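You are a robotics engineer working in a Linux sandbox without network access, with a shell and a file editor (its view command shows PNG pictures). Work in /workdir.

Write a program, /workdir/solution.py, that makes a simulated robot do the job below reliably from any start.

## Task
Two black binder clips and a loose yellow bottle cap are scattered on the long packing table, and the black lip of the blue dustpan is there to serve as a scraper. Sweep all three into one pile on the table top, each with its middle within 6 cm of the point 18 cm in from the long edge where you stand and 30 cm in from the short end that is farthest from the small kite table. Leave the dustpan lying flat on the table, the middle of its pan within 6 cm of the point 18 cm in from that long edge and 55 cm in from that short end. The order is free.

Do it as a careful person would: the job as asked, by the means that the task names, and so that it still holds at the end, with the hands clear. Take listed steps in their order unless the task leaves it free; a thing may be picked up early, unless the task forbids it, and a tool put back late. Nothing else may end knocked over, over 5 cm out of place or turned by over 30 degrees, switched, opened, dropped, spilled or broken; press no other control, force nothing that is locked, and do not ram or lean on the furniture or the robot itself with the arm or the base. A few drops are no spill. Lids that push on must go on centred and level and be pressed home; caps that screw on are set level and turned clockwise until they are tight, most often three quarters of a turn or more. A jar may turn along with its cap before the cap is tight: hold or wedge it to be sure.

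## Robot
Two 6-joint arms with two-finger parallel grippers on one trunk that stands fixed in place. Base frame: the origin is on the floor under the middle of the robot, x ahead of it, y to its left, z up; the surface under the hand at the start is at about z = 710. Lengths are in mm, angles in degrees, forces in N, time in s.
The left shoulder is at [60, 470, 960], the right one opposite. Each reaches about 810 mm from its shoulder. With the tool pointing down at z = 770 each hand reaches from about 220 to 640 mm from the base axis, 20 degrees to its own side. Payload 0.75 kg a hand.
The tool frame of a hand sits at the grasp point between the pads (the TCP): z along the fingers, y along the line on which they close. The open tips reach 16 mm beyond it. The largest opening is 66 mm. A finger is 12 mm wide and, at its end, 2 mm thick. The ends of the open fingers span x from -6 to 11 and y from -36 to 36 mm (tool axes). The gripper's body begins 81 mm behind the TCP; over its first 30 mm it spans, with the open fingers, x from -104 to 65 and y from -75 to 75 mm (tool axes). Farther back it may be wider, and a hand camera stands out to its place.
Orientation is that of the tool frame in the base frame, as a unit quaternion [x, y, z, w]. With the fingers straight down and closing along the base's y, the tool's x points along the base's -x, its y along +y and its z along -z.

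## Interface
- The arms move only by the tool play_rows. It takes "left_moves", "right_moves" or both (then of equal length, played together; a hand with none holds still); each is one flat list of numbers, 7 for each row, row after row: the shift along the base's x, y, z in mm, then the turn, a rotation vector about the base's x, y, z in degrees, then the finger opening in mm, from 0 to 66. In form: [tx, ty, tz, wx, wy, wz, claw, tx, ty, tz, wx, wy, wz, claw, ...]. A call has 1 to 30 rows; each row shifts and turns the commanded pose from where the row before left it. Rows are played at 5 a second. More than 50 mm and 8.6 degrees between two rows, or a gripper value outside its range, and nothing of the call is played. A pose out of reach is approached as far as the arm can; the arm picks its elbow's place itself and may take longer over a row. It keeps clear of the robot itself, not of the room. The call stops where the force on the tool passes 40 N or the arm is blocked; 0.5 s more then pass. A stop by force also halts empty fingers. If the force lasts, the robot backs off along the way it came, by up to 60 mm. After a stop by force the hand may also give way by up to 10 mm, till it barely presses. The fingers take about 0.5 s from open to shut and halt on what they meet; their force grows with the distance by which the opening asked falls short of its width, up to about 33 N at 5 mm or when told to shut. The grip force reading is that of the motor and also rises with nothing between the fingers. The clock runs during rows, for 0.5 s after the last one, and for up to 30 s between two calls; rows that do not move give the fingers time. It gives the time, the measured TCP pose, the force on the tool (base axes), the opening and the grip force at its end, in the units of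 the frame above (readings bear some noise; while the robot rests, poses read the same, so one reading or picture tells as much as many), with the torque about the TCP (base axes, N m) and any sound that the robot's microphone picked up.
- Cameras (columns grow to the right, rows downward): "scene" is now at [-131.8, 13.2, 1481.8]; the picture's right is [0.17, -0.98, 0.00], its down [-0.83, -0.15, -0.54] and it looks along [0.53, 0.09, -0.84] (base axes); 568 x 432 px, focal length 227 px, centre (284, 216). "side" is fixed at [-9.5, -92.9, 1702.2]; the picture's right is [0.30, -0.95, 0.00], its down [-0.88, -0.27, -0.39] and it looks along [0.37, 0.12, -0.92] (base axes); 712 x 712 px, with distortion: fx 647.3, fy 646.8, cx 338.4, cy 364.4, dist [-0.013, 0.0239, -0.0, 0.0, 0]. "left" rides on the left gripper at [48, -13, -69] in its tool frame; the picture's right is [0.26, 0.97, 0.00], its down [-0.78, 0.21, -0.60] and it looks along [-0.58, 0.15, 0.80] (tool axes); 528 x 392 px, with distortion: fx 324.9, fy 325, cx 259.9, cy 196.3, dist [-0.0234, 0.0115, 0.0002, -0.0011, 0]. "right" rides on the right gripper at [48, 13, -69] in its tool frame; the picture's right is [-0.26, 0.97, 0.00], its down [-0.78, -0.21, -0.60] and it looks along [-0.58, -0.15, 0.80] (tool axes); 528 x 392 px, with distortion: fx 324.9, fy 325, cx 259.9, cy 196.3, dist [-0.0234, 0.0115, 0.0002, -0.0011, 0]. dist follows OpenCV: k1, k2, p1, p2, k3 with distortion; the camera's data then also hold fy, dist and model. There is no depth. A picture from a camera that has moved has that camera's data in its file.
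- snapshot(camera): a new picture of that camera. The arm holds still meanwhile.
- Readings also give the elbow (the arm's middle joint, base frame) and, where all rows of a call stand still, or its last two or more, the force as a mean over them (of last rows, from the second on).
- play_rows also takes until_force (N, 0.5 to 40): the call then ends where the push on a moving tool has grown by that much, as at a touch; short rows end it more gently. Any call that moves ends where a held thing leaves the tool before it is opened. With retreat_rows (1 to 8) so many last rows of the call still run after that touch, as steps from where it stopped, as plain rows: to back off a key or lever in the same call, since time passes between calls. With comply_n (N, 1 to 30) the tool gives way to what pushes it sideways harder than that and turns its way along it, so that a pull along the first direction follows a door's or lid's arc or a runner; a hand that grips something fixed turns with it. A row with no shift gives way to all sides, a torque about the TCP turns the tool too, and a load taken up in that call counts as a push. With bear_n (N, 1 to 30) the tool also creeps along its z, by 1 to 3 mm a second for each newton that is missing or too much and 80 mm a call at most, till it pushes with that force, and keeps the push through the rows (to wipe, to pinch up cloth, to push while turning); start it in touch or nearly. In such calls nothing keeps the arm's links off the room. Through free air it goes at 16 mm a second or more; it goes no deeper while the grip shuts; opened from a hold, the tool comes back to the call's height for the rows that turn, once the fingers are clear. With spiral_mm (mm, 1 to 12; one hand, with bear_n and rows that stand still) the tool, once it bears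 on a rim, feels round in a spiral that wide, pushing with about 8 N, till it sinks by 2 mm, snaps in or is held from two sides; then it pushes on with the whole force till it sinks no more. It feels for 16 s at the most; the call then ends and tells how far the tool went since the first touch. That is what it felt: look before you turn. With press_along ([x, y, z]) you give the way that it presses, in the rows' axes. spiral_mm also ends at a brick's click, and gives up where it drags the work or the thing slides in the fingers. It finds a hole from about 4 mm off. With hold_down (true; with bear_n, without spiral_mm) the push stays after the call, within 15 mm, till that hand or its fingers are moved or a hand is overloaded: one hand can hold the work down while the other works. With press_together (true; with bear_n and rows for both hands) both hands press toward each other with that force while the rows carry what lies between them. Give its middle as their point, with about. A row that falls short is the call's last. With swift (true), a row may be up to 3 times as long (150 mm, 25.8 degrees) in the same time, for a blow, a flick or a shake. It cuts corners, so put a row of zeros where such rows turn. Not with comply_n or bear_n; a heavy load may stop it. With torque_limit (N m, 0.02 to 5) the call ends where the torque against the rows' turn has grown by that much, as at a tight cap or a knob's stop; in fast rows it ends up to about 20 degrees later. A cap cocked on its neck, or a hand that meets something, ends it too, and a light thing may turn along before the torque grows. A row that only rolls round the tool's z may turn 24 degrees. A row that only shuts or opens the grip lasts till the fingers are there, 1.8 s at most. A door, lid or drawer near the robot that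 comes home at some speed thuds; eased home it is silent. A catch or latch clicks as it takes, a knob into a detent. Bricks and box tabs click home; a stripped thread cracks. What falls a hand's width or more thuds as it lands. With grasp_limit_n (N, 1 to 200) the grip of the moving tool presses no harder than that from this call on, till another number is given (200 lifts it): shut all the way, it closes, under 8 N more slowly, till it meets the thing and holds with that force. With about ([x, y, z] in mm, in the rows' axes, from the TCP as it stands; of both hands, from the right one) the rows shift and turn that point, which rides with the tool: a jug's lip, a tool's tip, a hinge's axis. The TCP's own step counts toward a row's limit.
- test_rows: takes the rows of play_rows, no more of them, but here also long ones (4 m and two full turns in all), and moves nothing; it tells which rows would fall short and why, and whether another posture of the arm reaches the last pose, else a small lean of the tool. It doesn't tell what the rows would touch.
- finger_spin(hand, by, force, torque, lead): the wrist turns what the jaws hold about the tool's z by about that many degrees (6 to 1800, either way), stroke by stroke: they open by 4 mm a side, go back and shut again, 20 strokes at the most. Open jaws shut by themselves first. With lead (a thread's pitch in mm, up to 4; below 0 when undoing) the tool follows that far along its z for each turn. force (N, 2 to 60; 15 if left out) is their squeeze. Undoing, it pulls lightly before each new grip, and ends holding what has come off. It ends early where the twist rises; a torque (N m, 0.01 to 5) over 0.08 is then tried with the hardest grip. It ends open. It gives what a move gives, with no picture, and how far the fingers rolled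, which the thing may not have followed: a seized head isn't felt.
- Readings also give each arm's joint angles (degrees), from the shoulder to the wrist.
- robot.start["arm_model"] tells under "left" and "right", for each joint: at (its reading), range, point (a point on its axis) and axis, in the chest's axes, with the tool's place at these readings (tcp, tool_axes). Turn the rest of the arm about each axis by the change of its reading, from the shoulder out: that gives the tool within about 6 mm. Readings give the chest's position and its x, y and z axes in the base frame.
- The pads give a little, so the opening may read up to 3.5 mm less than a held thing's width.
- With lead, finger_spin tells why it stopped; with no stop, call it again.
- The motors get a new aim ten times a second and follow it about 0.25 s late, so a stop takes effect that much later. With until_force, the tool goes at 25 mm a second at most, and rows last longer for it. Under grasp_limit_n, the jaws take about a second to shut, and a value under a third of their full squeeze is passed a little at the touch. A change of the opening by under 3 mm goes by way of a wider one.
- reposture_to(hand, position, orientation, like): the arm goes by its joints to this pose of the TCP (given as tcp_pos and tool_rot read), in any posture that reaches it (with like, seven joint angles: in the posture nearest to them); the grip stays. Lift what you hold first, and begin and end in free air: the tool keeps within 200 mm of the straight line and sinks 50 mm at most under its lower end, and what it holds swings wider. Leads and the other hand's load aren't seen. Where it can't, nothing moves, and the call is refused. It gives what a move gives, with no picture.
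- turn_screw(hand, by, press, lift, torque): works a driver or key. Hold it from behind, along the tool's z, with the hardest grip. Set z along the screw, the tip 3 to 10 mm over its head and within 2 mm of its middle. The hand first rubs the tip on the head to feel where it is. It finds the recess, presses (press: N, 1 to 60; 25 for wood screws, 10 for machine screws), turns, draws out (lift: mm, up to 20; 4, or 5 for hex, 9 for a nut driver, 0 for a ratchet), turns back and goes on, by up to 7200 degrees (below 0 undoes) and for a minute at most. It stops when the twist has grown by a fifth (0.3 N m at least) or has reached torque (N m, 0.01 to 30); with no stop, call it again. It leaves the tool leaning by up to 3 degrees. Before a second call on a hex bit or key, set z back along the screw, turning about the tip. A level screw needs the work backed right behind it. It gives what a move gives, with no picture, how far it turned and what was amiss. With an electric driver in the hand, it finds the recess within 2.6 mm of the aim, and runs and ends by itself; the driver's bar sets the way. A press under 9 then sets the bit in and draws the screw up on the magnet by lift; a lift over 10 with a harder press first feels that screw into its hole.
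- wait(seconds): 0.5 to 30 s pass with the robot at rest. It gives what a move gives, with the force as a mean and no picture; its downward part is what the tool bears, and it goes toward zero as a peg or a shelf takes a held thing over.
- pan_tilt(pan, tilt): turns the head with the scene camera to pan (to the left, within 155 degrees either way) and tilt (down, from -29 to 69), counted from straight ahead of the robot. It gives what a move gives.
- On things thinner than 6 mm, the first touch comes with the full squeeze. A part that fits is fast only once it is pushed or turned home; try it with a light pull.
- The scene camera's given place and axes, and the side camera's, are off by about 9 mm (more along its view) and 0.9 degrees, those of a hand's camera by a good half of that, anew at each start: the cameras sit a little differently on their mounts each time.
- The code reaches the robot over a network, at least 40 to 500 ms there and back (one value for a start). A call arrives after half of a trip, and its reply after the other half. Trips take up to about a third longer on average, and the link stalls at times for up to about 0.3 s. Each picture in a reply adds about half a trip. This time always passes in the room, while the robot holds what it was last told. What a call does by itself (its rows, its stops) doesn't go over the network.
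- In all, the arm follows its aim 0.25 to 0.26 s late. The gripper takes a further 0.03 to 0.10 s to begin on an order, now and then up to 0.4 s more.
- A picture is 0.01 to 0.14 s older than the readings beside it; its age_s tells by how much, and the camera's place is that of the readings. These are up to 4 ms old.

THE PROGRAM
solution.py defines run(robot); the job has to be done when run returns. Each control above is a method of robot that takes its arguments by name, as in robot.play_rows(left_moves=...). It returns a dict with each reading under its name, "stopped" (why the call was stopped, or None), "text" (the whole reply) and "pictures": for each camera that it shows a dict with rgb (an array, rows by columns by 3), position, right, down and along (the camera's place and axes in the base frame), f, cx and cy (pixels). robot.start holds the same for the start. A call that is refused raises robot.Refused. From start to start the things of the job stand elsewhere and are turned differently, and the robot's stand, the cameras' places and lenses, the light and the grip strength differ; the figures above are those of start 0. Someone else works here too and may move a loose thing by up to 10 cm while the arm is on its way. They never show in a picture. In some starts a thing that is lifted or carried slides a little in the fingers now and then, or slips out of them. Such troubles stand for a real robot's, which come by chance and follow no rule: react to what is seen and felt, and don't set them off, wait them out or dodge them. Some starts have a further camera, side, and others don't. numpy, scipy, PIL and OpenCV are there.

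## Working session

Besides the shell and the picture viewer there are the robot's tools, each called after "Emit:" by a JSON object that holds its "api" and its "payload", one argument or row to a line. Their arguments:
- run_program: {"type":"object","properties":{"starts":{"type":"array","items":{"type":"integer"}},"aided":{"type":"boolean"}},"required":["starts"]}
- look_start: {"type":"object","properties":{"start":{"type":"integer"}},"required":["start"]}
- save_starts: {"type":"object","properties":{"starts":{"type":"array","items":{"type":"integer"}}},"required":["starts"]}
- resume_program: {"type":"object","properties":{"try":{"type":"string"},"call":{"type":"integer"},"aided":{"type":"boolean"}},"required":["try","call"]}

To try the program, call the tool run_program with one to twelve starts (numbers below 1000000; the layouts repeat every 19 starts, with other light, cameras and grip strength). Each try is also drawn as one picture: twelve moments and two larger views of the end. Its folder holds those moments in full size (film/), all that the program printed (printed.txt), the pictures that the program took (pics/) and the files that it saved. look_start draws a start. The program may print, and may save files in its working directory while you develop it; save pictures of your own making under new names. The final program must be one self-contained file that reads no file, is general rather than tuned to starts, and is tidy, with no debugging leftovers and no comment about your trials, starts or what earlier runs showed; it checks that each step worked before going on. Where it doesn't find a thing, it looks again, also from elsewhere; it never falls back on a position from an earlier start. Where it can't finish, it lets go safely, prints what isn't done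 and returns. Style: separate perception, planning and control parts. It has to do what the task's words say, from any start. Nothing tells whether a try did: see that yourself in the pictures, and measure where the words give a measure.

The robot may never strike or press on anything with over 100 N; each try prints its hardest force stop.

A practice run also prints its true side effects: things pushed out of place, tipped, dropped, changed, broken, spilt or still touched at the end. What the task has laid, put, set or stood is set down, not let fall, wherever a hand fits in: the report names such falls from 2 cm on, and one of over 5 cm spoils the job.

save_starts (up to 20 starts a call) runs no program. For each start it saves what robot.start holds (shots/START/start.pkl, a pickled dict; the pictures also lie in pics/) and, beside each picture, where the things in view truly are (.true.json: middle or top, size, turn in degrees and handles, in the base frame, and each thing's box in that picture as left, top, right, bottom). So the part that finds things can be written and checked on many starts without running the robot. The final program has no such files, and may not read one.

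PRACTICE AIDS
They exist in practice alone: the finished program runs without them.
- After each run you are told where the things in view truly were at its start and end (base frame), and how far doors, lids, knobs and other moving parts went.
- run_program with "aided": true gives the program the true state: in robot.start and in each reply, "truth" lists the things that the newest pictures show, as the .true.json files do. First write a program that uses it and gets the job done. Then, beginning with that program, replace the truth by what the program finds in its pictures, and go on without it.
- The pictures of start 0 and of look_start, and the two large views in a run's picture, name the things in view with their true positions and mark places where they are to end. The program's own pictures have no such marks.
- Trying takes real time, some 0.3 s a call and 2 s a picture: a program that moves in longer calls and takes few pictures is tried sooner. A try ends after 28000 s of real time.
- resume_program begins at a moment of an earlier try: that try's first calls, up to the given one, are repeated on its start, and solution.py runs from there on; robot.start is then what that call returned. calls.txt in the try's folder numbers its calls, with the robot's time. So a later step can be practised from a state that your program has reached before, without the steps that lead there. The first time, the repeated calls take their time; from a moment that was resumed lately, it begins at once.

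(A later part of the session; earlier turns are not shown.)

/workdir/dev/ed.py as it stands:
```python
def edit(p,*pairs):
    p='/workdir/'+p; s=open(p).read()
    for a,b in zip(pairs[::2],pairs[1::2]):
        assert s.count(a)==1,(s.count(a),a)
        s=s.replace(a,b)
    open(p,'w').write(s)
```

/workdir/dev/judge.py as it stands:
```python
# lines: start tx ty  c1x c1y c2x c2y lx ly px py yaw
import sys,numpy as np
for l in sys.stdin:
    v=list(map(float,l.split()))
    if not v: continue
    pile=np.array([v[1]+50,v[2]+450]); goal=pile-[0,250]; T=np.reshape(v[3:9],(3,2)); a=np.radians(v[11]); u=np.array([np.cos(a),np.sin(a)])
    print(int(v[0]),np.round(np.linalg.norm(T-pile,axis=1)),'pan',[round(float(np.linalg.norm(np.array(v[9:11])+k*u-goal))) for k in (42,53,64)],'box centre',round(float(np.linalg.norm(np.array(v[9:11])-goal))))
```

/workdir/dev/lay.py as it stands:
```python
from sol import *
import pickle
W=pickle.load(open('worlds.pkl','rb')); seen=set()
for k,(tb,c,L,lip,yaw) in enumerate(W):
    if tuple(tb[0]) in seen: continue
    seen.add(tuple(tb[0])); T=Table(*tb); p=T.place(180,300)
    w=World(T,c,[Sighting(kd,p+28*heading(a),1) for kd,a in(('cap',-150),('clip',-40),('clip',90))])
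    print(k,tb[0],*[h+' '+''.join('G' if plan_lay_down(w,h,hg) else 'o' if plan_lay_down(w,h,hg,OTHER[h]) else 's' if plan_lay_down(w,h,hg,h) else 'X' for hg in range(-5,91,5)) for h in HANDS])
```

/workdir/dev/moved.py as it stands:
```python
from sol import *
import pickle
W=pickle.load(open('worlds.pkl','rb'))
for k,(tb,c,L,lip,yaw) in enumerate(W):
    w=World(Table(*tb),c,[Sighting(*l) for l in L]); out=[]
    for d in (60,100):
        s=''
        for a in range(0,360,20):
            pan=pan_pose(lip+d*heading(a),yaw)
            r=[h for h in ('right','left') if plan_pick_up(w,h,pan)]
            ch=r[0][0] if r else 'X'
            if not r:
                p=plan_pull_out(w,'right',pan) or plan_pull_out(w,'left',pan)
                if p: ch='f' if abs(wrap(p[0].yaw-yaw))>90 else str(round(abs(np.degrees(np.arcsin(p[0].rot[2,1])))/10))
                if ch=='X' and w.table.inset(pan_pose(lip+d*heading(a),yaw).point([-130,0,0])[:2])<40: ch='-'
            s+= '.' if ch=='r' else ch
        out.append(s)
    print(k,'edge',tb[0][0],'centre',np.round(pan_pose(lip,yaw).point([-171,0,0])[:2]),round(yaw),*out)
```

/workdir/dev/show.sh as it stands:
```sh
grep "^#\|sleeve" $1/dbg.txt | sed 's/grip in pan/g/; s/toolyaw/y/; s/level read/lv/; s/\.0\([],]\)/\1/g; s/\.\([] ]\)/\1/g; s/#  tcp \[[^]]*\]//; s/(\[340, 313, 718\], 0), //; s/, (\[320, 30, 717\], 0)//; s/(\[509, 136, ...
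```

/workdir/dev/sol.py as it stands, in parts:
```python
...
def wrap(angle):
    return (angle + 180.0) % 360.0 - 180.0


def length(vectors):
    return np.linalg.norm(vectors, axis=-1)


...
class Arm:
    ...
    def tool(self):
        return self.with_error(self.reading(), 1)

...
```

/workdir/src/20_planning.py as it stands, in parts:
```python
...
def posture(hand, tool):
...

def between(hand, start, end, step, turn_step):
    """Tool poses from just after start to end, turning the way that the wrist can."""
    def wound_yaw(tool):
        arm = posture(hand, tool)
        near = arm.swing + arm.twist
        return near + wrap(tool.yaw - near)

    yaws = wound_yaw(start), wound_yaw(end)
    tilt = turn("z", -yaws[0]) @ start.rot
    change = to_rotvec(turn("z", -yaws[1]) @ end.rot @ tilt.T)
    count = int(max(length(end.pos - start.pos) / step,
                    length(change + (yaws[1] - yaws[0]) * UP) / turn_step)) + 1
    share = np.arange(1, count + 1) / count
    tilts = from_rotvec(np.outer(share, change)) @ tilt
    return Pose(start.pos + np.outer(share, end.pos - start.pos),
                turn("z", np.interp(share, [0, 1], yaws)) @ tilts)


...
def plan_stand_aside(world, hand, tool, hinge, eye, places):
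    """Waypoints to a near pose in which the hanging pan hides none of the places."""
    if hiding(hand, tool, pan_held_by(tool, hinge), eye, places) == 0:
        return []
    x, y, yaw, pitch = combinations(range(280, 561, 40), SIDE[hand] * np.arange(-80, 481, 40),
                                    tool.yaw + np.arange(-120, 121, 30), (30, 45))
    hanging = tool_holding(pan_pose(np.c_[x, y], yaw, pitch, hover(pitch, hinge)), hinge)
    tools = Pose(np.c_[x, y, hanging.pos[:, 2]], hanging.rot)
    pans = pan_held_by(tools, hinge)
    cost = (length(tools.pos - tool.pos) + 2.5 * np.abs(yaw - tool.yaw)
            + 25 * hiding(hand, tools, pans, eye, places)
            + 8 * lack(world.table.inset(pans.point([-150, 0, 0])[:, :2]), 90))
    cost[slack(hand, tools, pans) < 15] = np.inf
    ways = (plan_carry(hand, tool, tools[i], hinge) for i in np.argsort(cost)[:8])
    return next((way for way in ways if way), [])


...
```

View /workdir/pics/a.png

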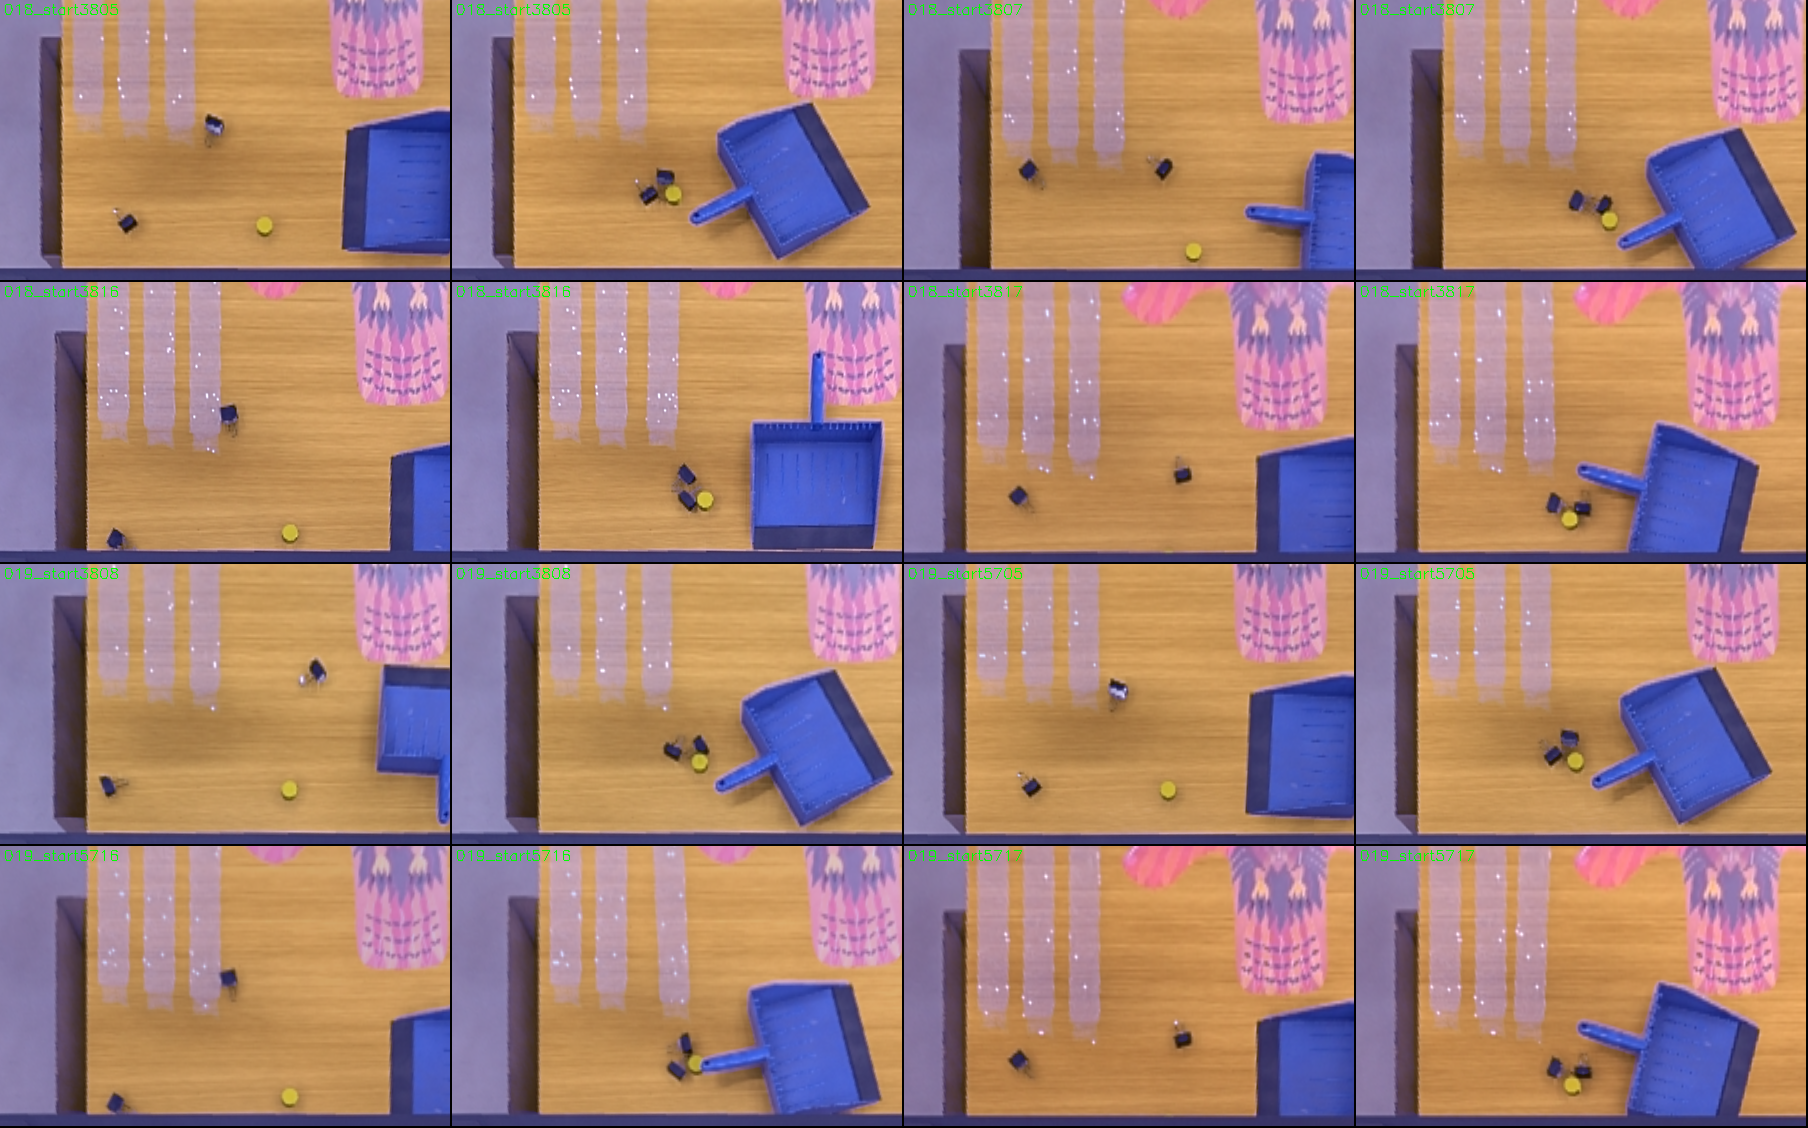

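```bash
cd /workdir/dev && export OMP_NUM_THREADS=1; python - <<'EOF'
from ed import edit
edit('src/20_planning.py',
'''def between(hand, start, end, step, turn_step):
    """Tool poses from just after start to end, turning the way that the wrist can."""
    def wound_yaw(tool):
        arm = posture(hand, tool)
        near = arm.swing + arm.twist
        return near + wrap(tool.yaw - near)

    yaws = wound_yaw(start), wound_yaw(end)
''','''def wound_yaw(hand, tool):
    """The tool's yaw, counted within the wrist's range."""
    arm = posture(hand, tool)
    near = arm.swing + arm.twist
    return near + wrap(tool.yaw - near)


def between(hand, start, end, step, turn_step):
    """Tool poses from just after start to end, turning the way that the wrist can."""
    yaws = wound_yaw(hand, start), wound_yaw(hand, end)
''',
'''    cost = (length(tools.pos - tool.pos) + 2.5 * np.abs(yaw - tool.yaw)
''','''    cost = (length(tools.pos - tool.pos)
            + 2.5 * np.abs(wound_yaw(hand, tools) - wound_yaw(hand, tool))
''')
EOF
./build.sh dev; (python sim.py > sim1.txt & (python lay.py > lay1.txt;  python moved.py > moved1.txt); wait); cat sim1.txt | sed 's/\/p[0-9]*//g; s/ v0//g'; cat lay1.txt; grep X moved1.txt
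```

```text
0 True 2.3s R(l8 s0) lay[  0. -32.] y-90 l0 s0 L(l24 s0) drag1:-82/sc177/T0 drag0:47/sc150/T0 drag02:119/sc156/T0 lay[0. 0.] y-60 l16 s0
1 True 14.7s R(l8 s0) push2:142/sc146/T0 drag02:-6/sc1/T0 push0:94/sc146/T0 lay[64. 64.] y-45 l8 s0 L(l24 s0) hub drag1:-10/sc196/T0 hub lay[0. 0.] y-75 l24 s0
2 True 9.7s R(l8 s35) drag2:142k21/sc150/T0 push0:60/sc124/T0 lay[ 0. 32.] y-60 l8 s0 L(l24 s0) drag1:-55k-11/sc105/T0 hub lay[ 0. 24.] y-60 l24 s0
3 True 6.8s R(l8 s0) push02:118/sc177/T0 lay[ 32. -32.] y-75 l0 s0 L(l24 s0) drag0:31/sc172/T0 drag1:-97/sc161/T0 lay[0. 0.] y-60 l16 s0
4 True 7.2s R(l-8 s70) push2:125k-21/sc165/T0 lay[0. 0.] y-90 l8 s0 L(l24 s0) drag0:53/sc136/T0 Bpush1:-102/sc-11/T36 push1:-138k-11/sc90/T0 lay[0. 0.] y-75 l24 s35
5 True 10.3s R(l8 s0) lay[0. 0.] y-90 l-8 s0 L(l24 s0) v1 drag1:-75/sc175/T4 drag0:53/sc152/T0 Bdrag2:177/sc35/T88 lay[0. 0.] y-60 l16 s0
6 True 2.2s R(l8 s0) lay[  0. -96.] y-60 l0 s0 L(l16 s0) drag2:132k-21/sc186/T0 drag0:53/sc152/T0 drag1:-56/sc151/T0 lay[0. 0.] y-60 l8 s0
7 True 8.8s R(l8 s35) drag2:160k21/sc105/T0 lay[0. 0.] y-90 l8 s0 L(l24 s0) drag0:53/sc136/T0 Bdrag1:-104/sc80/T86 lay[0. 0.] y-75 l24 s35
8 True 12.2s R(l8 s0) drag02:-145/sc-29/T0 push02:96/sc223/T0 lay[0. 0.] y-60 l8 s0 L(l24 s0) drag01:-78k11/sc238/T0 hub drag0:18/sc127/T0 lay[0. 0.] y-60 l24 s0
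9 True 9.3s R(l8 s0) push02:124/sc158/T0 hub lay[0. 0.] y-75 l8 s0 L(l24 s0) hub drag1:-39k21/sc275/T0 v1 drag0:37/sc168/T0 lay[0. 0.] y-60 l24 s0
10 True 7.0s R(l8 s35) push02:140/sc123/T0 hub lay[0. 0.] y-90 l8 s0 L(l24 s0) drag0:59/sc140/T0 push1:-106k-11/sc103/T0 lay[0. 0.] y-75 l24 s35
11 True 7.1s R(l8 s0) drag2:142k21/sc109/T0 lay[ 0. 32.] y-60 l8 s0 L(l24 s0) drag1:-100k11/sc173/T0 drag0:53/sc150/T0 lay[0. 0.] y-60 l24 s0
12 True 4.8s R(l8 s35) Bdrag2:-155/sc-84/T42 push02:92/sc247/T0 lay[0. 0.] y-60 l0 s0 L(l16 s0) drag1:-91/sc153/T0 drag0:6/sc126/T0 lay[0. 0.] y-60 l16 s0
13 True 11.2s R(l8 s35) drag2:-147/sc-8/T0 push02:103/sc176/T0 lay[  0. -32.] y-60 l8 s0 L(l24 s0) drag1:-71/sc197/T0 drag0:17/sc152/T0 lay[0. 0.] y-60 l16 s0
14 True 9.3s R(l0 s0) drag02:138/sc158/T0 push0:55/sc112/T0 lay[ 0. 32.] y-60 l8 s0 L(l24 s0) drag1:-68/sc179/T32 hub lay[ 0. 24.] y-60 l24 s0
15 True 6.7s R(l8 s0) push02:60/sc132/T0 lay[-0.  0.] y-15 l8 s0 L(l24 s0) drag01:-21k11/sc202/T0 drag2:146/sc145/T0 lay[0. 0.] y-60 l16 s0
16 True 17.4s R(l8 s35) lay[0. 0.] y-90 l8 s0 L(l24 s0) Bdrag1:-70/sc187/T22 drag0:53/sc136/T0 push2:-116/sc-81/T105 hub Bdrag2:165/sc94/T0 lay[0. 0.] y-75 l24 s35
17 True 15.2s R(l8 s35) push02:129k11/sc127/T0 hub lay[64. -0.] y-105 l-8 s0 L(l24 s0) drag0:45/sc212/T0 Bdrag1:-96/sc94/T60 lay[ 0. -0.] y-105 l24 s70
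18 True 13.1s R(l0 s0) hub lay[  0. -32.] y-90 l0 s0 L(l24 s0) drag0:53/sc156/T0 drag1:-51/sc147/T17 drag2:136/sc145/T7 lay[0. 0.] y-60 l16 s0
0 [220. 440.] left sooGGGGGGGGGGGGGGGGG right GGGGGGGGGGGGGGGGGGGG
1 [170. 340.] left sssssoGGGGGGGoooGGGG right GGGGGGGGGGGGGGGGGGGG
2 [220. 340.] left sssssooGGGGooosooGGG right GGGGGGGGGGGGGGGGGGGG
4 [170. 390.] left ssooGGGGGGGGGGGGGGGG right GGGGGGGGGGGGGGGGGGGG
6 [220. 540.] left GGGGGGGGGGGGGGGGGGGG right GGGGGGGGGGGGGGGGGGGG
8 [220. 390.] left sssooGGGGGGGGGGGGGGG right GGGGGGGGGGGGGGGGGGGG
15 [270. 490.] left ooGGGGGGGGGGGGGGGGGG right GGGGGGGGGGGGGGGGGGGG
17 [120. 440.] left oGGGGGGGGGGGGGGGGGGG right GGGGGGGGGGGGGGGGGGGG
```

Emit:
{"api": "run_program", "payload": {
  "starts": [5700,5703,5704,5706,5707,5708,5709,5710,5711,5712,5714,5718]
}}

```text
start 5700: the program ran to its end; ended at 137 s after 81 calls; force stops 0; side effects: none; picture: runs/020_start5700/film.png
truly, at the start (base frame, mm): binder clip middle [359.0, 332.0, 718.0], turned 10.0 degrees; packing table front top [350.0, -310.0, 710.0], turned -90.0 degrees; binder clip middle [484.0, 26.0, 718.0], turned 141.0 degrees; lid middle [320.0, 30.0, 717.0], turned -90.0 degrees; dustpan middle [370.0, -261.0, 742.0], turned 4.0 degrees
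truly, at the end (base frame, mm): binder clip middle [381.0, 158.0, 718.0], turned 6.0 degrees; packing table front top [350.0, -310.0, 710.0], turned -90.0 degrees; binder clip middle [426.0, 118.0, 718.0], turned 154.0 degrees; lid middle [386.0, 117.0, 717.0], turned -99.0 degrees; dustpan middle [390.0, -69.0, 742.0], turned -61.0 degrees
The clips and the cap are in the pile, and the dustpan lies at its place.

start 5703: the program ran to its end; ended at 183 s after 90 calls; force stops 0; side effects: none; picture: runs/020_start5703/film.png
truly, at the start (base frame, mm): binder clip middle [442.0, 338.0, 718.0], turned 169.0 degrees; packing table front top [350.0, -310.0, 710.0], turned -90.0 degrees; binder clip middle [524.0, -85.0, 718.0], turned 110.0 degrees; lid middle [320.0, 30.0, 717.0], turned -90.0 degrees; dustpan middle [333.0, -236.0, 742.0], turned -86.0 degrees
truly, at the end (base frame, mm): binder clip middle [401.0, 150.0, 718.0], turned 170.0 degrees; packing table front top [350.0, -310.0, 710.0], turned -90.0 degrees; binder clip middle [418.0, 121.0, 718.0], turned 156.0 degrees; lid middle [374.0, 125.0, 717.0], turned -99.0 degrees; dustpan middle [390.0, -71.0, 742.0], turned -61.0 degrees
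The clips and the cap are in the pile, and the dustpan lies at its place.

start 5704: the program ran to its end; ended at 358 s after 205 calls; force stops 0; side effects: none; picture: runs/020_start5704/film.png
truly, at the start (base frame, mm): binder clip middle [417.0, 196.0, 718.0], turned 90.0 degrees; packing table front top [300.0, -360.0, 710.0], turned -90.0 degrees; binder clip middle [478.0, -105.0, 718.0], turned 163.0 degrees; lid middle [270.0, -20.0, 717.0], turned -90.0 degrees; dustpan middle [322.0, -336.0, 742.0], turned -179.0 degrees
truly, at the end (base frame, mm): binder clip middle [371.0, 88.0, 718.0], turned 66.0 degrees; packing table front top [300.0, -360.0, 710.0], turned -90.0 degrees; binder clip middle [327.0, 94.0, 718.0], turned 156.0 degrees; lid middle [355.0, 64.0, 717.0], turned -97.0 degrees; dustpan middle [358.0, -120.0, 742.0], turned -74.0 degrees
The clips and the cap are in the pile, and the dustpan lies at its place.

start 5706: the program ran to its end; ended at 135 s after 81 calls; force stops 0; side effects: none; picture: runs/020_start5706/film.png
truly, at the start (base frame, mm): binder clip middle [314.0, 371.0, 718.0], turned 152.0 degrees; packing table front top [350.0, -210.0, 710.0], turned -90.0 degrees; binder clip middle [545.0, 71.0, 718.0], turned 111.0 degrees; lid middle [320.0, 130.0, 717.0], turned -90.0 degrees; dustpan middle [365.0, -252.0, 742.0], turned 0.0 degrees
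truly, at the end (base frame, mm): binder clip middle [406.0, 251.0, 718.0], turned 149.0 degrees; packing table front top [350.0, -210.0, 710.0], turned -90.0 degrees; binder clip middle [406.0, 206.0, 718.0], turned 132.0 degrees; lid middle [383.0, 216.0, 717.0], turned -83.0 degrees; dustpan middle [382.0, 34.0, 742.0], turned -63.0 degrees
The clips and the cap are in the pile, and the dustpan lies at its place.

start 5707: the program ran to its end; ended at 170 s after 97 calls; force stops 0; side effects: none; picture: runs/020_start5707/film.png
truly, at the start (base frame, mm): binder clip middle [422.0, 299.0, 718.0], turned 134.0 degrees; packing table front top [300.0, -360.0, 710.0], turned -90.0 degrees; binder clip middle [447.0, 51.0, 718.0], turned -40.0 degrees; lid middle [270.0, -20.0, 717.0], turned -90.0 degrees; dustpan middle [313.0, -286.0, 742.0], turned -93.0 degrees
truly, at the end (base frame, mm): binder clip middle [379.0, 90.0, 718.0], turned 146.0 degrees; packing table front top [300.0, -360.0, 710.0], turned -90.0 degrees; binder clip middle [353.0, 78.0, 718.0], turned -27.0 degrees; lid middle [322.0, 86.0, 717.0], turned -84.0 degrees; dustpan middle [351.0, -115.0, 742.0], turned -77.0 degrees
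The clips and the cap are in the pile, and the dustpan lies at its place.

start 5708: the program ran to its end; ended at 412 s after 251 calls; force stops 0; side effects: none; picture: runs/020_start5708/film.png
truly, at the start (base frame, mm): binder clip middle [335.0, 329.0, 718.0], turned -160.0 degrees; packing table front top [350.0, -360.0, 710.0], turned -90.0 degrees; binder clip middle [551.0, -63.0, 718.0], turned 34.0 degrees; lid middle [320.0, -20.0, 717.0], turned -90.0 degrees; dustpan middle [401.0, -321.0, 742.0], turned -4.0 degrees
truly, at the end (base frame, mm): binder clip middle [393.0, 93.0, 718.0], turned -123.0 degrees; packing table front top [350.0, -360.0, 710.0], turned -90.0 degrees; binder clip middle [431.0, 102.0, 718.0], turned 26.0 degrees; lid middle [387.0, 68.0, 717.0], turned -102.0 degrees; dustpan middle [383.0, -114.0, 742.0], turned -61.0 degrees
Trying again: the dustpan has slid in the fingers
The clips and the cap are in the pile, and the dustpan lies at its place.

start 5709: the program ran to its end; ended at 135 s after 77 calls; force stops 0; side effects: none; picture: runs/020_start5709/film.png
truly, at the start (base frame, mm): binder clip middle [251.0, 206.0, 718.0], turned 111.0 degrees; packing table front top [350.0, -360.0, 710.0], turned -90.0 degrees; binder clip middle [527.0, -92.0, 718.0], turned -167.0 degrees; lid middle [320.0, -20.0, 717.0], turned -90.0 degrees; dustpan middle [339.0, -379.0, 742.0], turned 87.0 degrees
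truly, at the end (base frame, mm): binder clip middle [382.0, 102.0, 718.0], turned 129.0 degrees; packing table front top [350.0, -360.0, 710.0], turned -90.0 degrees; binder clip middle [420.0, 87.0, 718.0], turned 134.0 degrees; lid middle [381.0, 71.0, 717.0], turned -98.0 degrees; dustpan middle [388.0, -119.0, 742.0], turned -60.0 degrees
The clips and the cap are in the pile, and the dustpan lies at its place.

start 5710: the program ran to its end; ended at 131 s after 75 calls; force stops 0; side effects: none; picture: runs/020_start5710/film.png
truly, at the start (base frame, mm): binder clip middle [369.0, 190.0, 718.0], turned 43.0 degrees; packing table front top [300.0, -360.0, 710.0], turned -90.0 degrees; binder clip middle [456.0, -19.0, 718.0], turned 33.0 degrees; lid middle [270.0, -20.0, 717.0], turned -90.0 degrees; dustpan middle [332.0, -244.0, 742.0], turned -93.0 degrees
truly, at the end (base frame, mm): binder clip middle [340.0, 123.0, 718.0], turned 53.0 degrees; packing table front top [300.0, -360.0, 710.0], turned -90.0 degrees; binder clip middle [355.0, 78.0, 718.0], turned 44.0 degrees; lid middle [329.0, 72.0, 717.0], turned -94.0 degrees; dustpan middle [347.0, -113.0, 742.0], turned -76.0 degrees
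The clips and the cap are in the pile, and the dustpan lies at its place.

start 5711: the program ran to its end; ended at 134 s after 77 calls; force stops 0; side effects: none; picture: runs/020_start5711/film.png
truly, at the start (base frame, mm): binder clip middle [442.0, 304.0, 718.0], turned -114.0 degrees; packing table front top [350.0, -360.0, 710.0], turned -90.0 degrees; binder clip middle [511.0, 4.0, 718.0], turned -143.0 degrees; lid middle [320.0, -20.0, 717.0], turned -90.0 degrees; dustpan middle [410.0, -368.0, 742.0], turned 90.0 degrees
truly, at the end (base frame, mm): binder clip middle [425.0, 118.0, 718.0], turned -64.0 degrees; packing table front top [350.0, -360.0, 710.0], turned -90.0 degrees; binder clip middle [407.0, 65.0, 718.0], turned -175.0 degrees; lid middle [374.0, 80.0, 717.0], turned -82.0 degrees; dustpan middle [381.0, -116.0, 742.0], turned -61.0 degrees
The clips and the cap are in the pile, and the dustpan lies at its place.

start 5712: the program ran to its end; ended at 151 s after 77 calls; force stops 0; side effects: none; picture: runs/020_start5712/film.png
truly, at the start (base frame, mm): binder clip middle [403.0, 292.0, 718.0], turned 21.0 degrees; packing table front top [350.0, -310.0, 710.0], turned -90.0 degrees; binder clip middle [550.0, -76.0, 718.0], turned -99.0 degrees; lid middle [320.0, 30.0, 717.0], turned -90.0 degrees; dustpan middle [314.0, -385.0, 742.0], turned 91.0 degrees
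truly, at the end (base frame, mm): binder clip middle [407.0, 169.0, 718.0], turned 58.0 degrees; packing table front top [350.0, -310.0, 710.0], turned -90.0 degrees; binder clip middle [435.0, 128.0, 718.0], turned -81.0 degrees; lid middle [379.0, 130.0, 717.0], turned -88.0 degrees; dustpan middle [384.0, -68.0, 742.0], turned -61.0 degrees
The clips and the cap are in the pile, and the dustpan lies at its place.

start 5714: the program ran to its end; ended at 172 s after 93 calls; force stops 0; side effects: none; picture: runs/020_start5714/film.png
truly, at the start (base frame, mm): binder clip middle [291.0, 272.0, 718.0], turned -4.0 degrees; packing table front top [350.0, -410.0, 710.0], turned -90.0 degrees; binder clip middle [538.0, -103.0, 718.0], turned 72.0 degrees; lid middle [320.0, -70.0, 717.0], turned -90.0 degrees; dustpan middle [402.0, -348.0, 742.0], turned 2.0 degrees
truly, at the end (base frame, mm): binder clip middle [386.0, 77.0, 718.0], turned 67.0 degrees; packing table front top [350.0, -410.0, 710.0], turned -90.0 degrees; binder clip middle [397.0, 36.0, 718.0], turned 42.0 degrees; lid middle [373.0, 29.0, 717.0], turned -82.0 degrees; dustpan middle [378.0, -144.0, 742.0], turned -62.0 degrees
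The clips and the cap are in the pile, and the dustpan lies at its place.

start 5718: the program ran to its end; ended at 148 s after 80 calls; force stops 0; side effects: none; picture: runs/020_start5718/film.png
truly, at the start (base frame, mm): binder clip middle [287.0, 258.0, 718.0], turned 78.0 degrees; packing table front top [350.0, -310.0, 710.0], turned -90.0 degrees; binder clip middle [515.0, 29.0, 718.0], turned -5.0 degrees; lid middle [320.0, 30.0, 717.0], turned -90.0 degrees; dustpan middle [403.0, -266.0, 742.0], turned -177.0 degrees
truly, at the end (base frame, mm): binder clip middle [364.0, 150.0, 718.0], turned 92.0 degrees; packing table front top [350.0, -310.0, 710.0], turned -90.0 degrees; binder clip middle [406.0, 155.0, 718.0], turned 32.0 degrees; lid middle [387.0, 119.0, 717.0], turned -96.0 degrees; dustpan middle [382.0, -67.0, 742.0], turned -62.0 degrees
The clips and the cap are in the pile, and the dustpan lies at its place.
```

```bash
cd /workdir && python dev/judge.py <<'EOF'
5700 350 -310 381 158 426 118 386 117 390 -69 -61
5703 350 -310 401 150 418 121 374 125 390 -71 -61
5704 300 -360 371 88 327 94 355 64 358 -120 -74
5706 350 -210 406 251 406 206 383 216 382 34 -63
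5707 300 -360 379 90 353 78 322 86 351 -115 -77
5708 350 -360 393 93 431 102 387 68 383 -114 -61
5709 350 -360 382 102 420 87 381 71 388 -119 -60
5710 300 -360 340 123 355 78 329 72 347 -113 -76
5711 350 -360 425 118 407 65 374 80 381 -116 -61
5712 350 -310 407 169 435 128 379 130 384 -68 -61
5714 350 -410 386 77 397 36 373 29 378 -144 -62
5718 350 -310 364 150 406 155 387 119 382 -67 -62
EOF
for s in 5704 5708; do grep -v '^ *[0-9]* *[0-9.]*     [lr] ' runs/020_start$s/dbg.txt | sed 's/hold.*hinge/h/' | cut -c11-170 | awk '/^  h /{printf " %s",$2; next} {printf "\n%s",$0}' | grep -v '^  over' ; done
```

```text
5700 [26. 34. 27.] pan [11, 17, 26] box centre 42
5703 [10. 26. 30.] pan [11, 17, 27] box centre 40
5704 [21. 23. 26.] pan [20, 25, 33] box centre 41
5706 [13. 35. 29.] pan [7, 7, 17] box centre 48
5707 [29. 12. 28.] pan [11, 15, 23] box centre 45
5708 [ 8. 33. 26.] pan [10, 9, 17] box centre 49
5709 [22. 20. 27.] pan [10, 15, 25] box centre 43
5710 [34. 13. 28.] pan [10, 11, 20] box centre 47
5711 [38. 26. 28.] pan [7, 7, 17] box centre 48
5712 [30. 37. 23.] pan [7, 11, 21] box centre 45
5714 [40.  5. 29.] pan [29, 19, 12] box centre 70
5718 [37. 16. 25.] pan [6, 8, 18] box centre 47

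TABLE pile (353.7,88.2) yaw 0.18
SEEN cap(272,-21):136 clip(480,-90):218 clip(431,193):130
PICK right lean -8 slide 70 pan lip (150,-335) yaw -179.6
SEEN cap(271,-21):137 clip(480,-90):218 clip(431,193):130
SWEEP right push (461,-197)->(311,7) yaw 137 pitch 47 skew 11 bank 0 score 160 exp (264,-14) (350,68) (431,193) 30.1 21.1
SEEN cap(267,-17):136 clip(356,81):8 clip(431,193):130
LAY right lip (354,-280) yaw -90 lean 8 slide (0) 31.7
SEEN cap(266,-17):136 clip(431,193):130 clip(357,81):8
PICK left lean 24 slide 0 pan lip (369,-269) yaw -89.2
SEEN cap(266,-16):136 clip(356,81):8 clip(432,193):130
LAY left lip (445,-200) yaw -60 lean 8 slide (0) 69.8
SEEN cap(267,-16):136 clip(432,193):130 clip(358,81):8
PICK right lean 0 slide 0 pan lip (459,-205) yaw -60.1
SEEN cap(267,-16):136 clip(356,81):7 clip(431,193):130
SWEEP right drag (215,-43)->(318,-61) yaw 170 pitch 47 skew 0 bank 0 score 1 exp (355,-32) (361,80) (431,193) 36.8 31.0 31.6
SEEN cap(353,-31):119 clip(431,193):130 clip(361,83):9
SWEEP right push (352,-66)->(353,43) yaw 89 pitch 47 skew 0 bank 0 score 146 exp (353,64) (431,193) (361,83) 30.3 19.1 19.4
SEEN cap(362,65):24 clip(359,98):10 clip(432,193):130
LAY right lip (385,-276) yaw -75 lean 8 slide (0) 37.5
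SEEN cap(362,65):24 clip(360,98):11 clip(431,193):130
PICK left lean 24 slide 0 pan lip (400,-267) yaw -74.1
SEEN cap(362,65):24 clip(360,98):11 clip(432,193):130
LAY left lip (502,-149) yaw -45 lean 8 slide (0) 61.4
SEEN cap(364,67):23 clip(360,98):11 clip(431,193):130
PICK left lean 16 slide 0 pan lip (521,-153) yaw -44.2
SEEN cap(362,65):24 clip(359,97):10 clip(432,193):130
LAY left lip (385,-276) yaw -75 lean 8 slide (0) 79.4
SEEN cap(363,66):24 clip(360,98):11 clip(432,193):130
PICK left lean 24 slide 0 pan lip (395,-282) yaw -74.9
SEEN cap(362,65):24 clip(359,98):11 clip(432,192):130
LAY left lip (502,-149) yaw -45 lean 8 slide (0) 60.0
SEEN clip(360,98):11 clip(432,193):130 cap(365,53):37
PICK left lean 16 slide 0 pan lip (516,-149) yaw -44.4
SEEN cap(362,65):24 clip(359,97):10 clip(432,193):130
SWEEP left push (464,279)->(530,93) yaw -59 pitch 47 skew 11 bank 5 score -183 exp (362,65) (359,97) (491,54) 53.0 48.1 48.1
SEEN cap(362,65):24 clip(483,57):132 clip(360,98):12
SWEEP left drag (518,-23)->(349,-1) yaw -28 pitch 47 skew -21 bank 5 score 83 exp (350,70) (373,83) (360,98) 50.7 43.6 45.0
SEEN cap(357,63):25 clip(334,105):25 clip(385,79):32
LAY left lip (385,-276) yaw -75 lean 24 slide (0) 58.7
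SEEN cap(358,64):24 clip(334,105):26 clip(384,79):32
PRINT The clips and the cap are in the pile, and the dustpan lies at its place.
END  pan middle (16,-7)

TABLE pile (404.4,91.2) yaw 0.35
SEEN cap(324,-20):137 clip(563,-74):228 clip(331,341):259
PICK right lean 8 slide 0 pan lip (572,-329) yaw -3.5
SEEN cap(324,-20):137 clip(563,-74):228 clip(331,340):259
SWEEP right drag (610,-12)->(420,-111) yaw 48 pitch 31 skew 21 bank 0 score -44 exp (324,-20) (437,-157) (331,340) 42.1 43.6 42.9
SEEN cap(323,-20):137 clip(422,-142):233 clip(331,340):259
SWEEP right push (427,-200)->(406,64) yaw 94 pitch 39 skew 0 bank 0 score 225 exp (316,78) (405,77) (331,340) 40.3 30.9 31.1
SEEN cap(318,76):87 clip(405,76):14 clip(331,340):259
LAY right lip (465,-261) yaw -60 lean 8 slide (0) 41.0
SEEN cap(318,75):87 clip(405,76):15 clip(331,340):259
PICK left lean 24 slide 0 pan lip (466,-257) yaw -61.5
SEEN cap(318,75):87 clip(405,76):15 clip(331,340):259
SWEEP left drag (315,406)->(382,122) yaw 114 pitch 55 skew 11 bank 0 score 259 exp (323,63) (405,76) (399,110) 41.0 40.3 41.0
SEEN cap(318,76):87 clip(412,47):44 clip(391,126):37
SWEEP left drag (273,67)->(349,81) yaw -169 pitch 47 skew 0 bank 0 score 122 exp (381,87) (412,47) (391,126) 43.7 42.9 42.7
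SEEN cap(382,91):22 clip(411,46):45 clip(388,124):36
SWEEP left drag (422,-26)->(410,51) yaw -81 pitch 39 skew 0 bank 0 score 105 exp (382,91) (407,71) (388,124) 48.8 44.0 46.9
SEEN cap(384,89):20 clip(410,73):19 clip(381,150):63
SWEEP left push (359,204)->(392,122) yaw -67 pitch 55 skew 0 bank 0 score 102 exp (384,89) (410,73) (397,110) 48.1 35.1 34.3
SEEN cap(384,73):27 clip(430,8):86 clip(410,89):6
SWEEP left drag (510,-49)->(474,68) yaw -72 pitch 31 skew 0 bank 0 score 112 exp (381,82) (410,72) (410,89) 43.0 46.8 49.2
SEEN cap(381,73):29 clip(413,72):20 clip(380,148):62
LAY left lip (465,-229) yaw -60 lean 24 slide (0) 52.2
SEEN cap(381,73):29 clip(412,72):20 clip(381,149):62
PICK left lean 24 slide 0 pan lip (479,-237) yaw -60.5
SEEN cap(381,73):29 clip(411,71):20 clip(380,148):62
LAY left lip (465,-229) yaw -60 lean 24 slide (0) 57.7
SEEN cap(381,73):29 clip(412,72):20 clip(381,149):62
PICK left lean 24 slide 0 pan lip (476,-242) yaw -61.0
SEEN cap(382,72):29 clip(412,72):20 clip(380,148):62
SWEEP left drag (335,211)->(349,120) yaw 98 pitch 47 skew 0 bank 0 score 99 exp (382,72) (412,72) (386,107) 40.3 42.6 44.9
SEEN cap(378,56):43 clip(422,42):52 clip(379,111):31
SWEEP left drag (425,-31)->(421,54) yaw -87 pitch 39 skew 0 bank 0 score 97 exp (377,88) (420,74) (379,111) 45.3 43.6 43.7
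SEEN cap(379,81):27 clip(381,136):51 clip(429,84):25
SWEEP left push (363,208)->(414,151) yaw -37 pitch 55 skew 11 bank 0 score 83 exp (384,77) (403,114) (429,84) 47.7 32.8 39.9
SEEN cap(403,61):29 clip(467,58):70 clip(428,95):24
SWEEP left drag (489,-75)->(413,7) yaw -26 pitch 31 skew 21 bank 0 score 57 exp (396,66) (429,91) (428,95) 40.1 37.2 46.9
SEEN cap(404,62):29 clip(426,89):22 clip(379,117):36
SWEEP left drag (318,143)->(378,118) yaw 157 pitch 55 skew 0 bank 0 score 83 exp (404,62) (426,89) (394,111) 57.2
PRINT Trying again: the dustpan has slid in the fingers 57.3 59.2
SEEN cap(403,62):28 clip(425,90):20 clip(379,119):37
LAY left lip (465,-197) yaw -60 lean 24 slide (0) 61.1
SEEN cap(404,62):29 clip(426,90):21 clip(380,118):36
PICK right lean 0 slide 0 pan lip (477,-207) yaw -60.7
SEEN cap(404,62):29 clip(426,90):21 clip(380,118):36
SWEEP right drag (315,184)->(343,117) yaw 101 pitch 31 skew -11 bank 0 score 38 exp (404,62) (426,90) (385,102) 45.0 44.7 48.2
SEEN cap(403,51):39 clip(398,83):10 clip(450,66):52
SWEEP right push (428,-13)->(365,39) yaw 119 pitch 39 skew -21 bank 0 score 60 exp (386,75) (398,83) (428,89) 46.7 41.4
SEEN cap(392,70):24 clip(437,88):32 clip(381,101):24
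LAY right lip (465,-261) yaw -60 lean 8 slide (0) 44.6
SEEN cap(392,70):24 clip(437,88):32 clip(381,100):24
PRINT The clips and the cap are in the pile, and the dustpan lies at its place.
END  pan middle (3,1)
```

```bash
cd /workdir && ls && wc -l src/*.py && cat dev/build.sh && ls runs | tail -15
```

```text
dev
pics
runs
shots
solution.py
src
start0
  159 src/00_head.py
  481 src/10_perception.py
  601 src/20_planning.py
  160 src/30_control.py
  346 src/40_job.py
 1747 total
#!/bin/bash
# build.sh [dev]: join the parts; with "dev", add the logging wrapper
cd /workdir; cat src/[0-9]*.py > dev/sol.py; cp dev/sol.py solution.py
[ "$1" = dev ] && cat dev/wrap.py >> solution.py
exit 0
019_start5705
019_start5716
019_start5717
020_start5700
020_start5703
020_start5704
020_start5706
020_start5707
020_start5708
020_start5709
020_start5710
020_start5711
020_start5712
020_start5714
020_start5718
```

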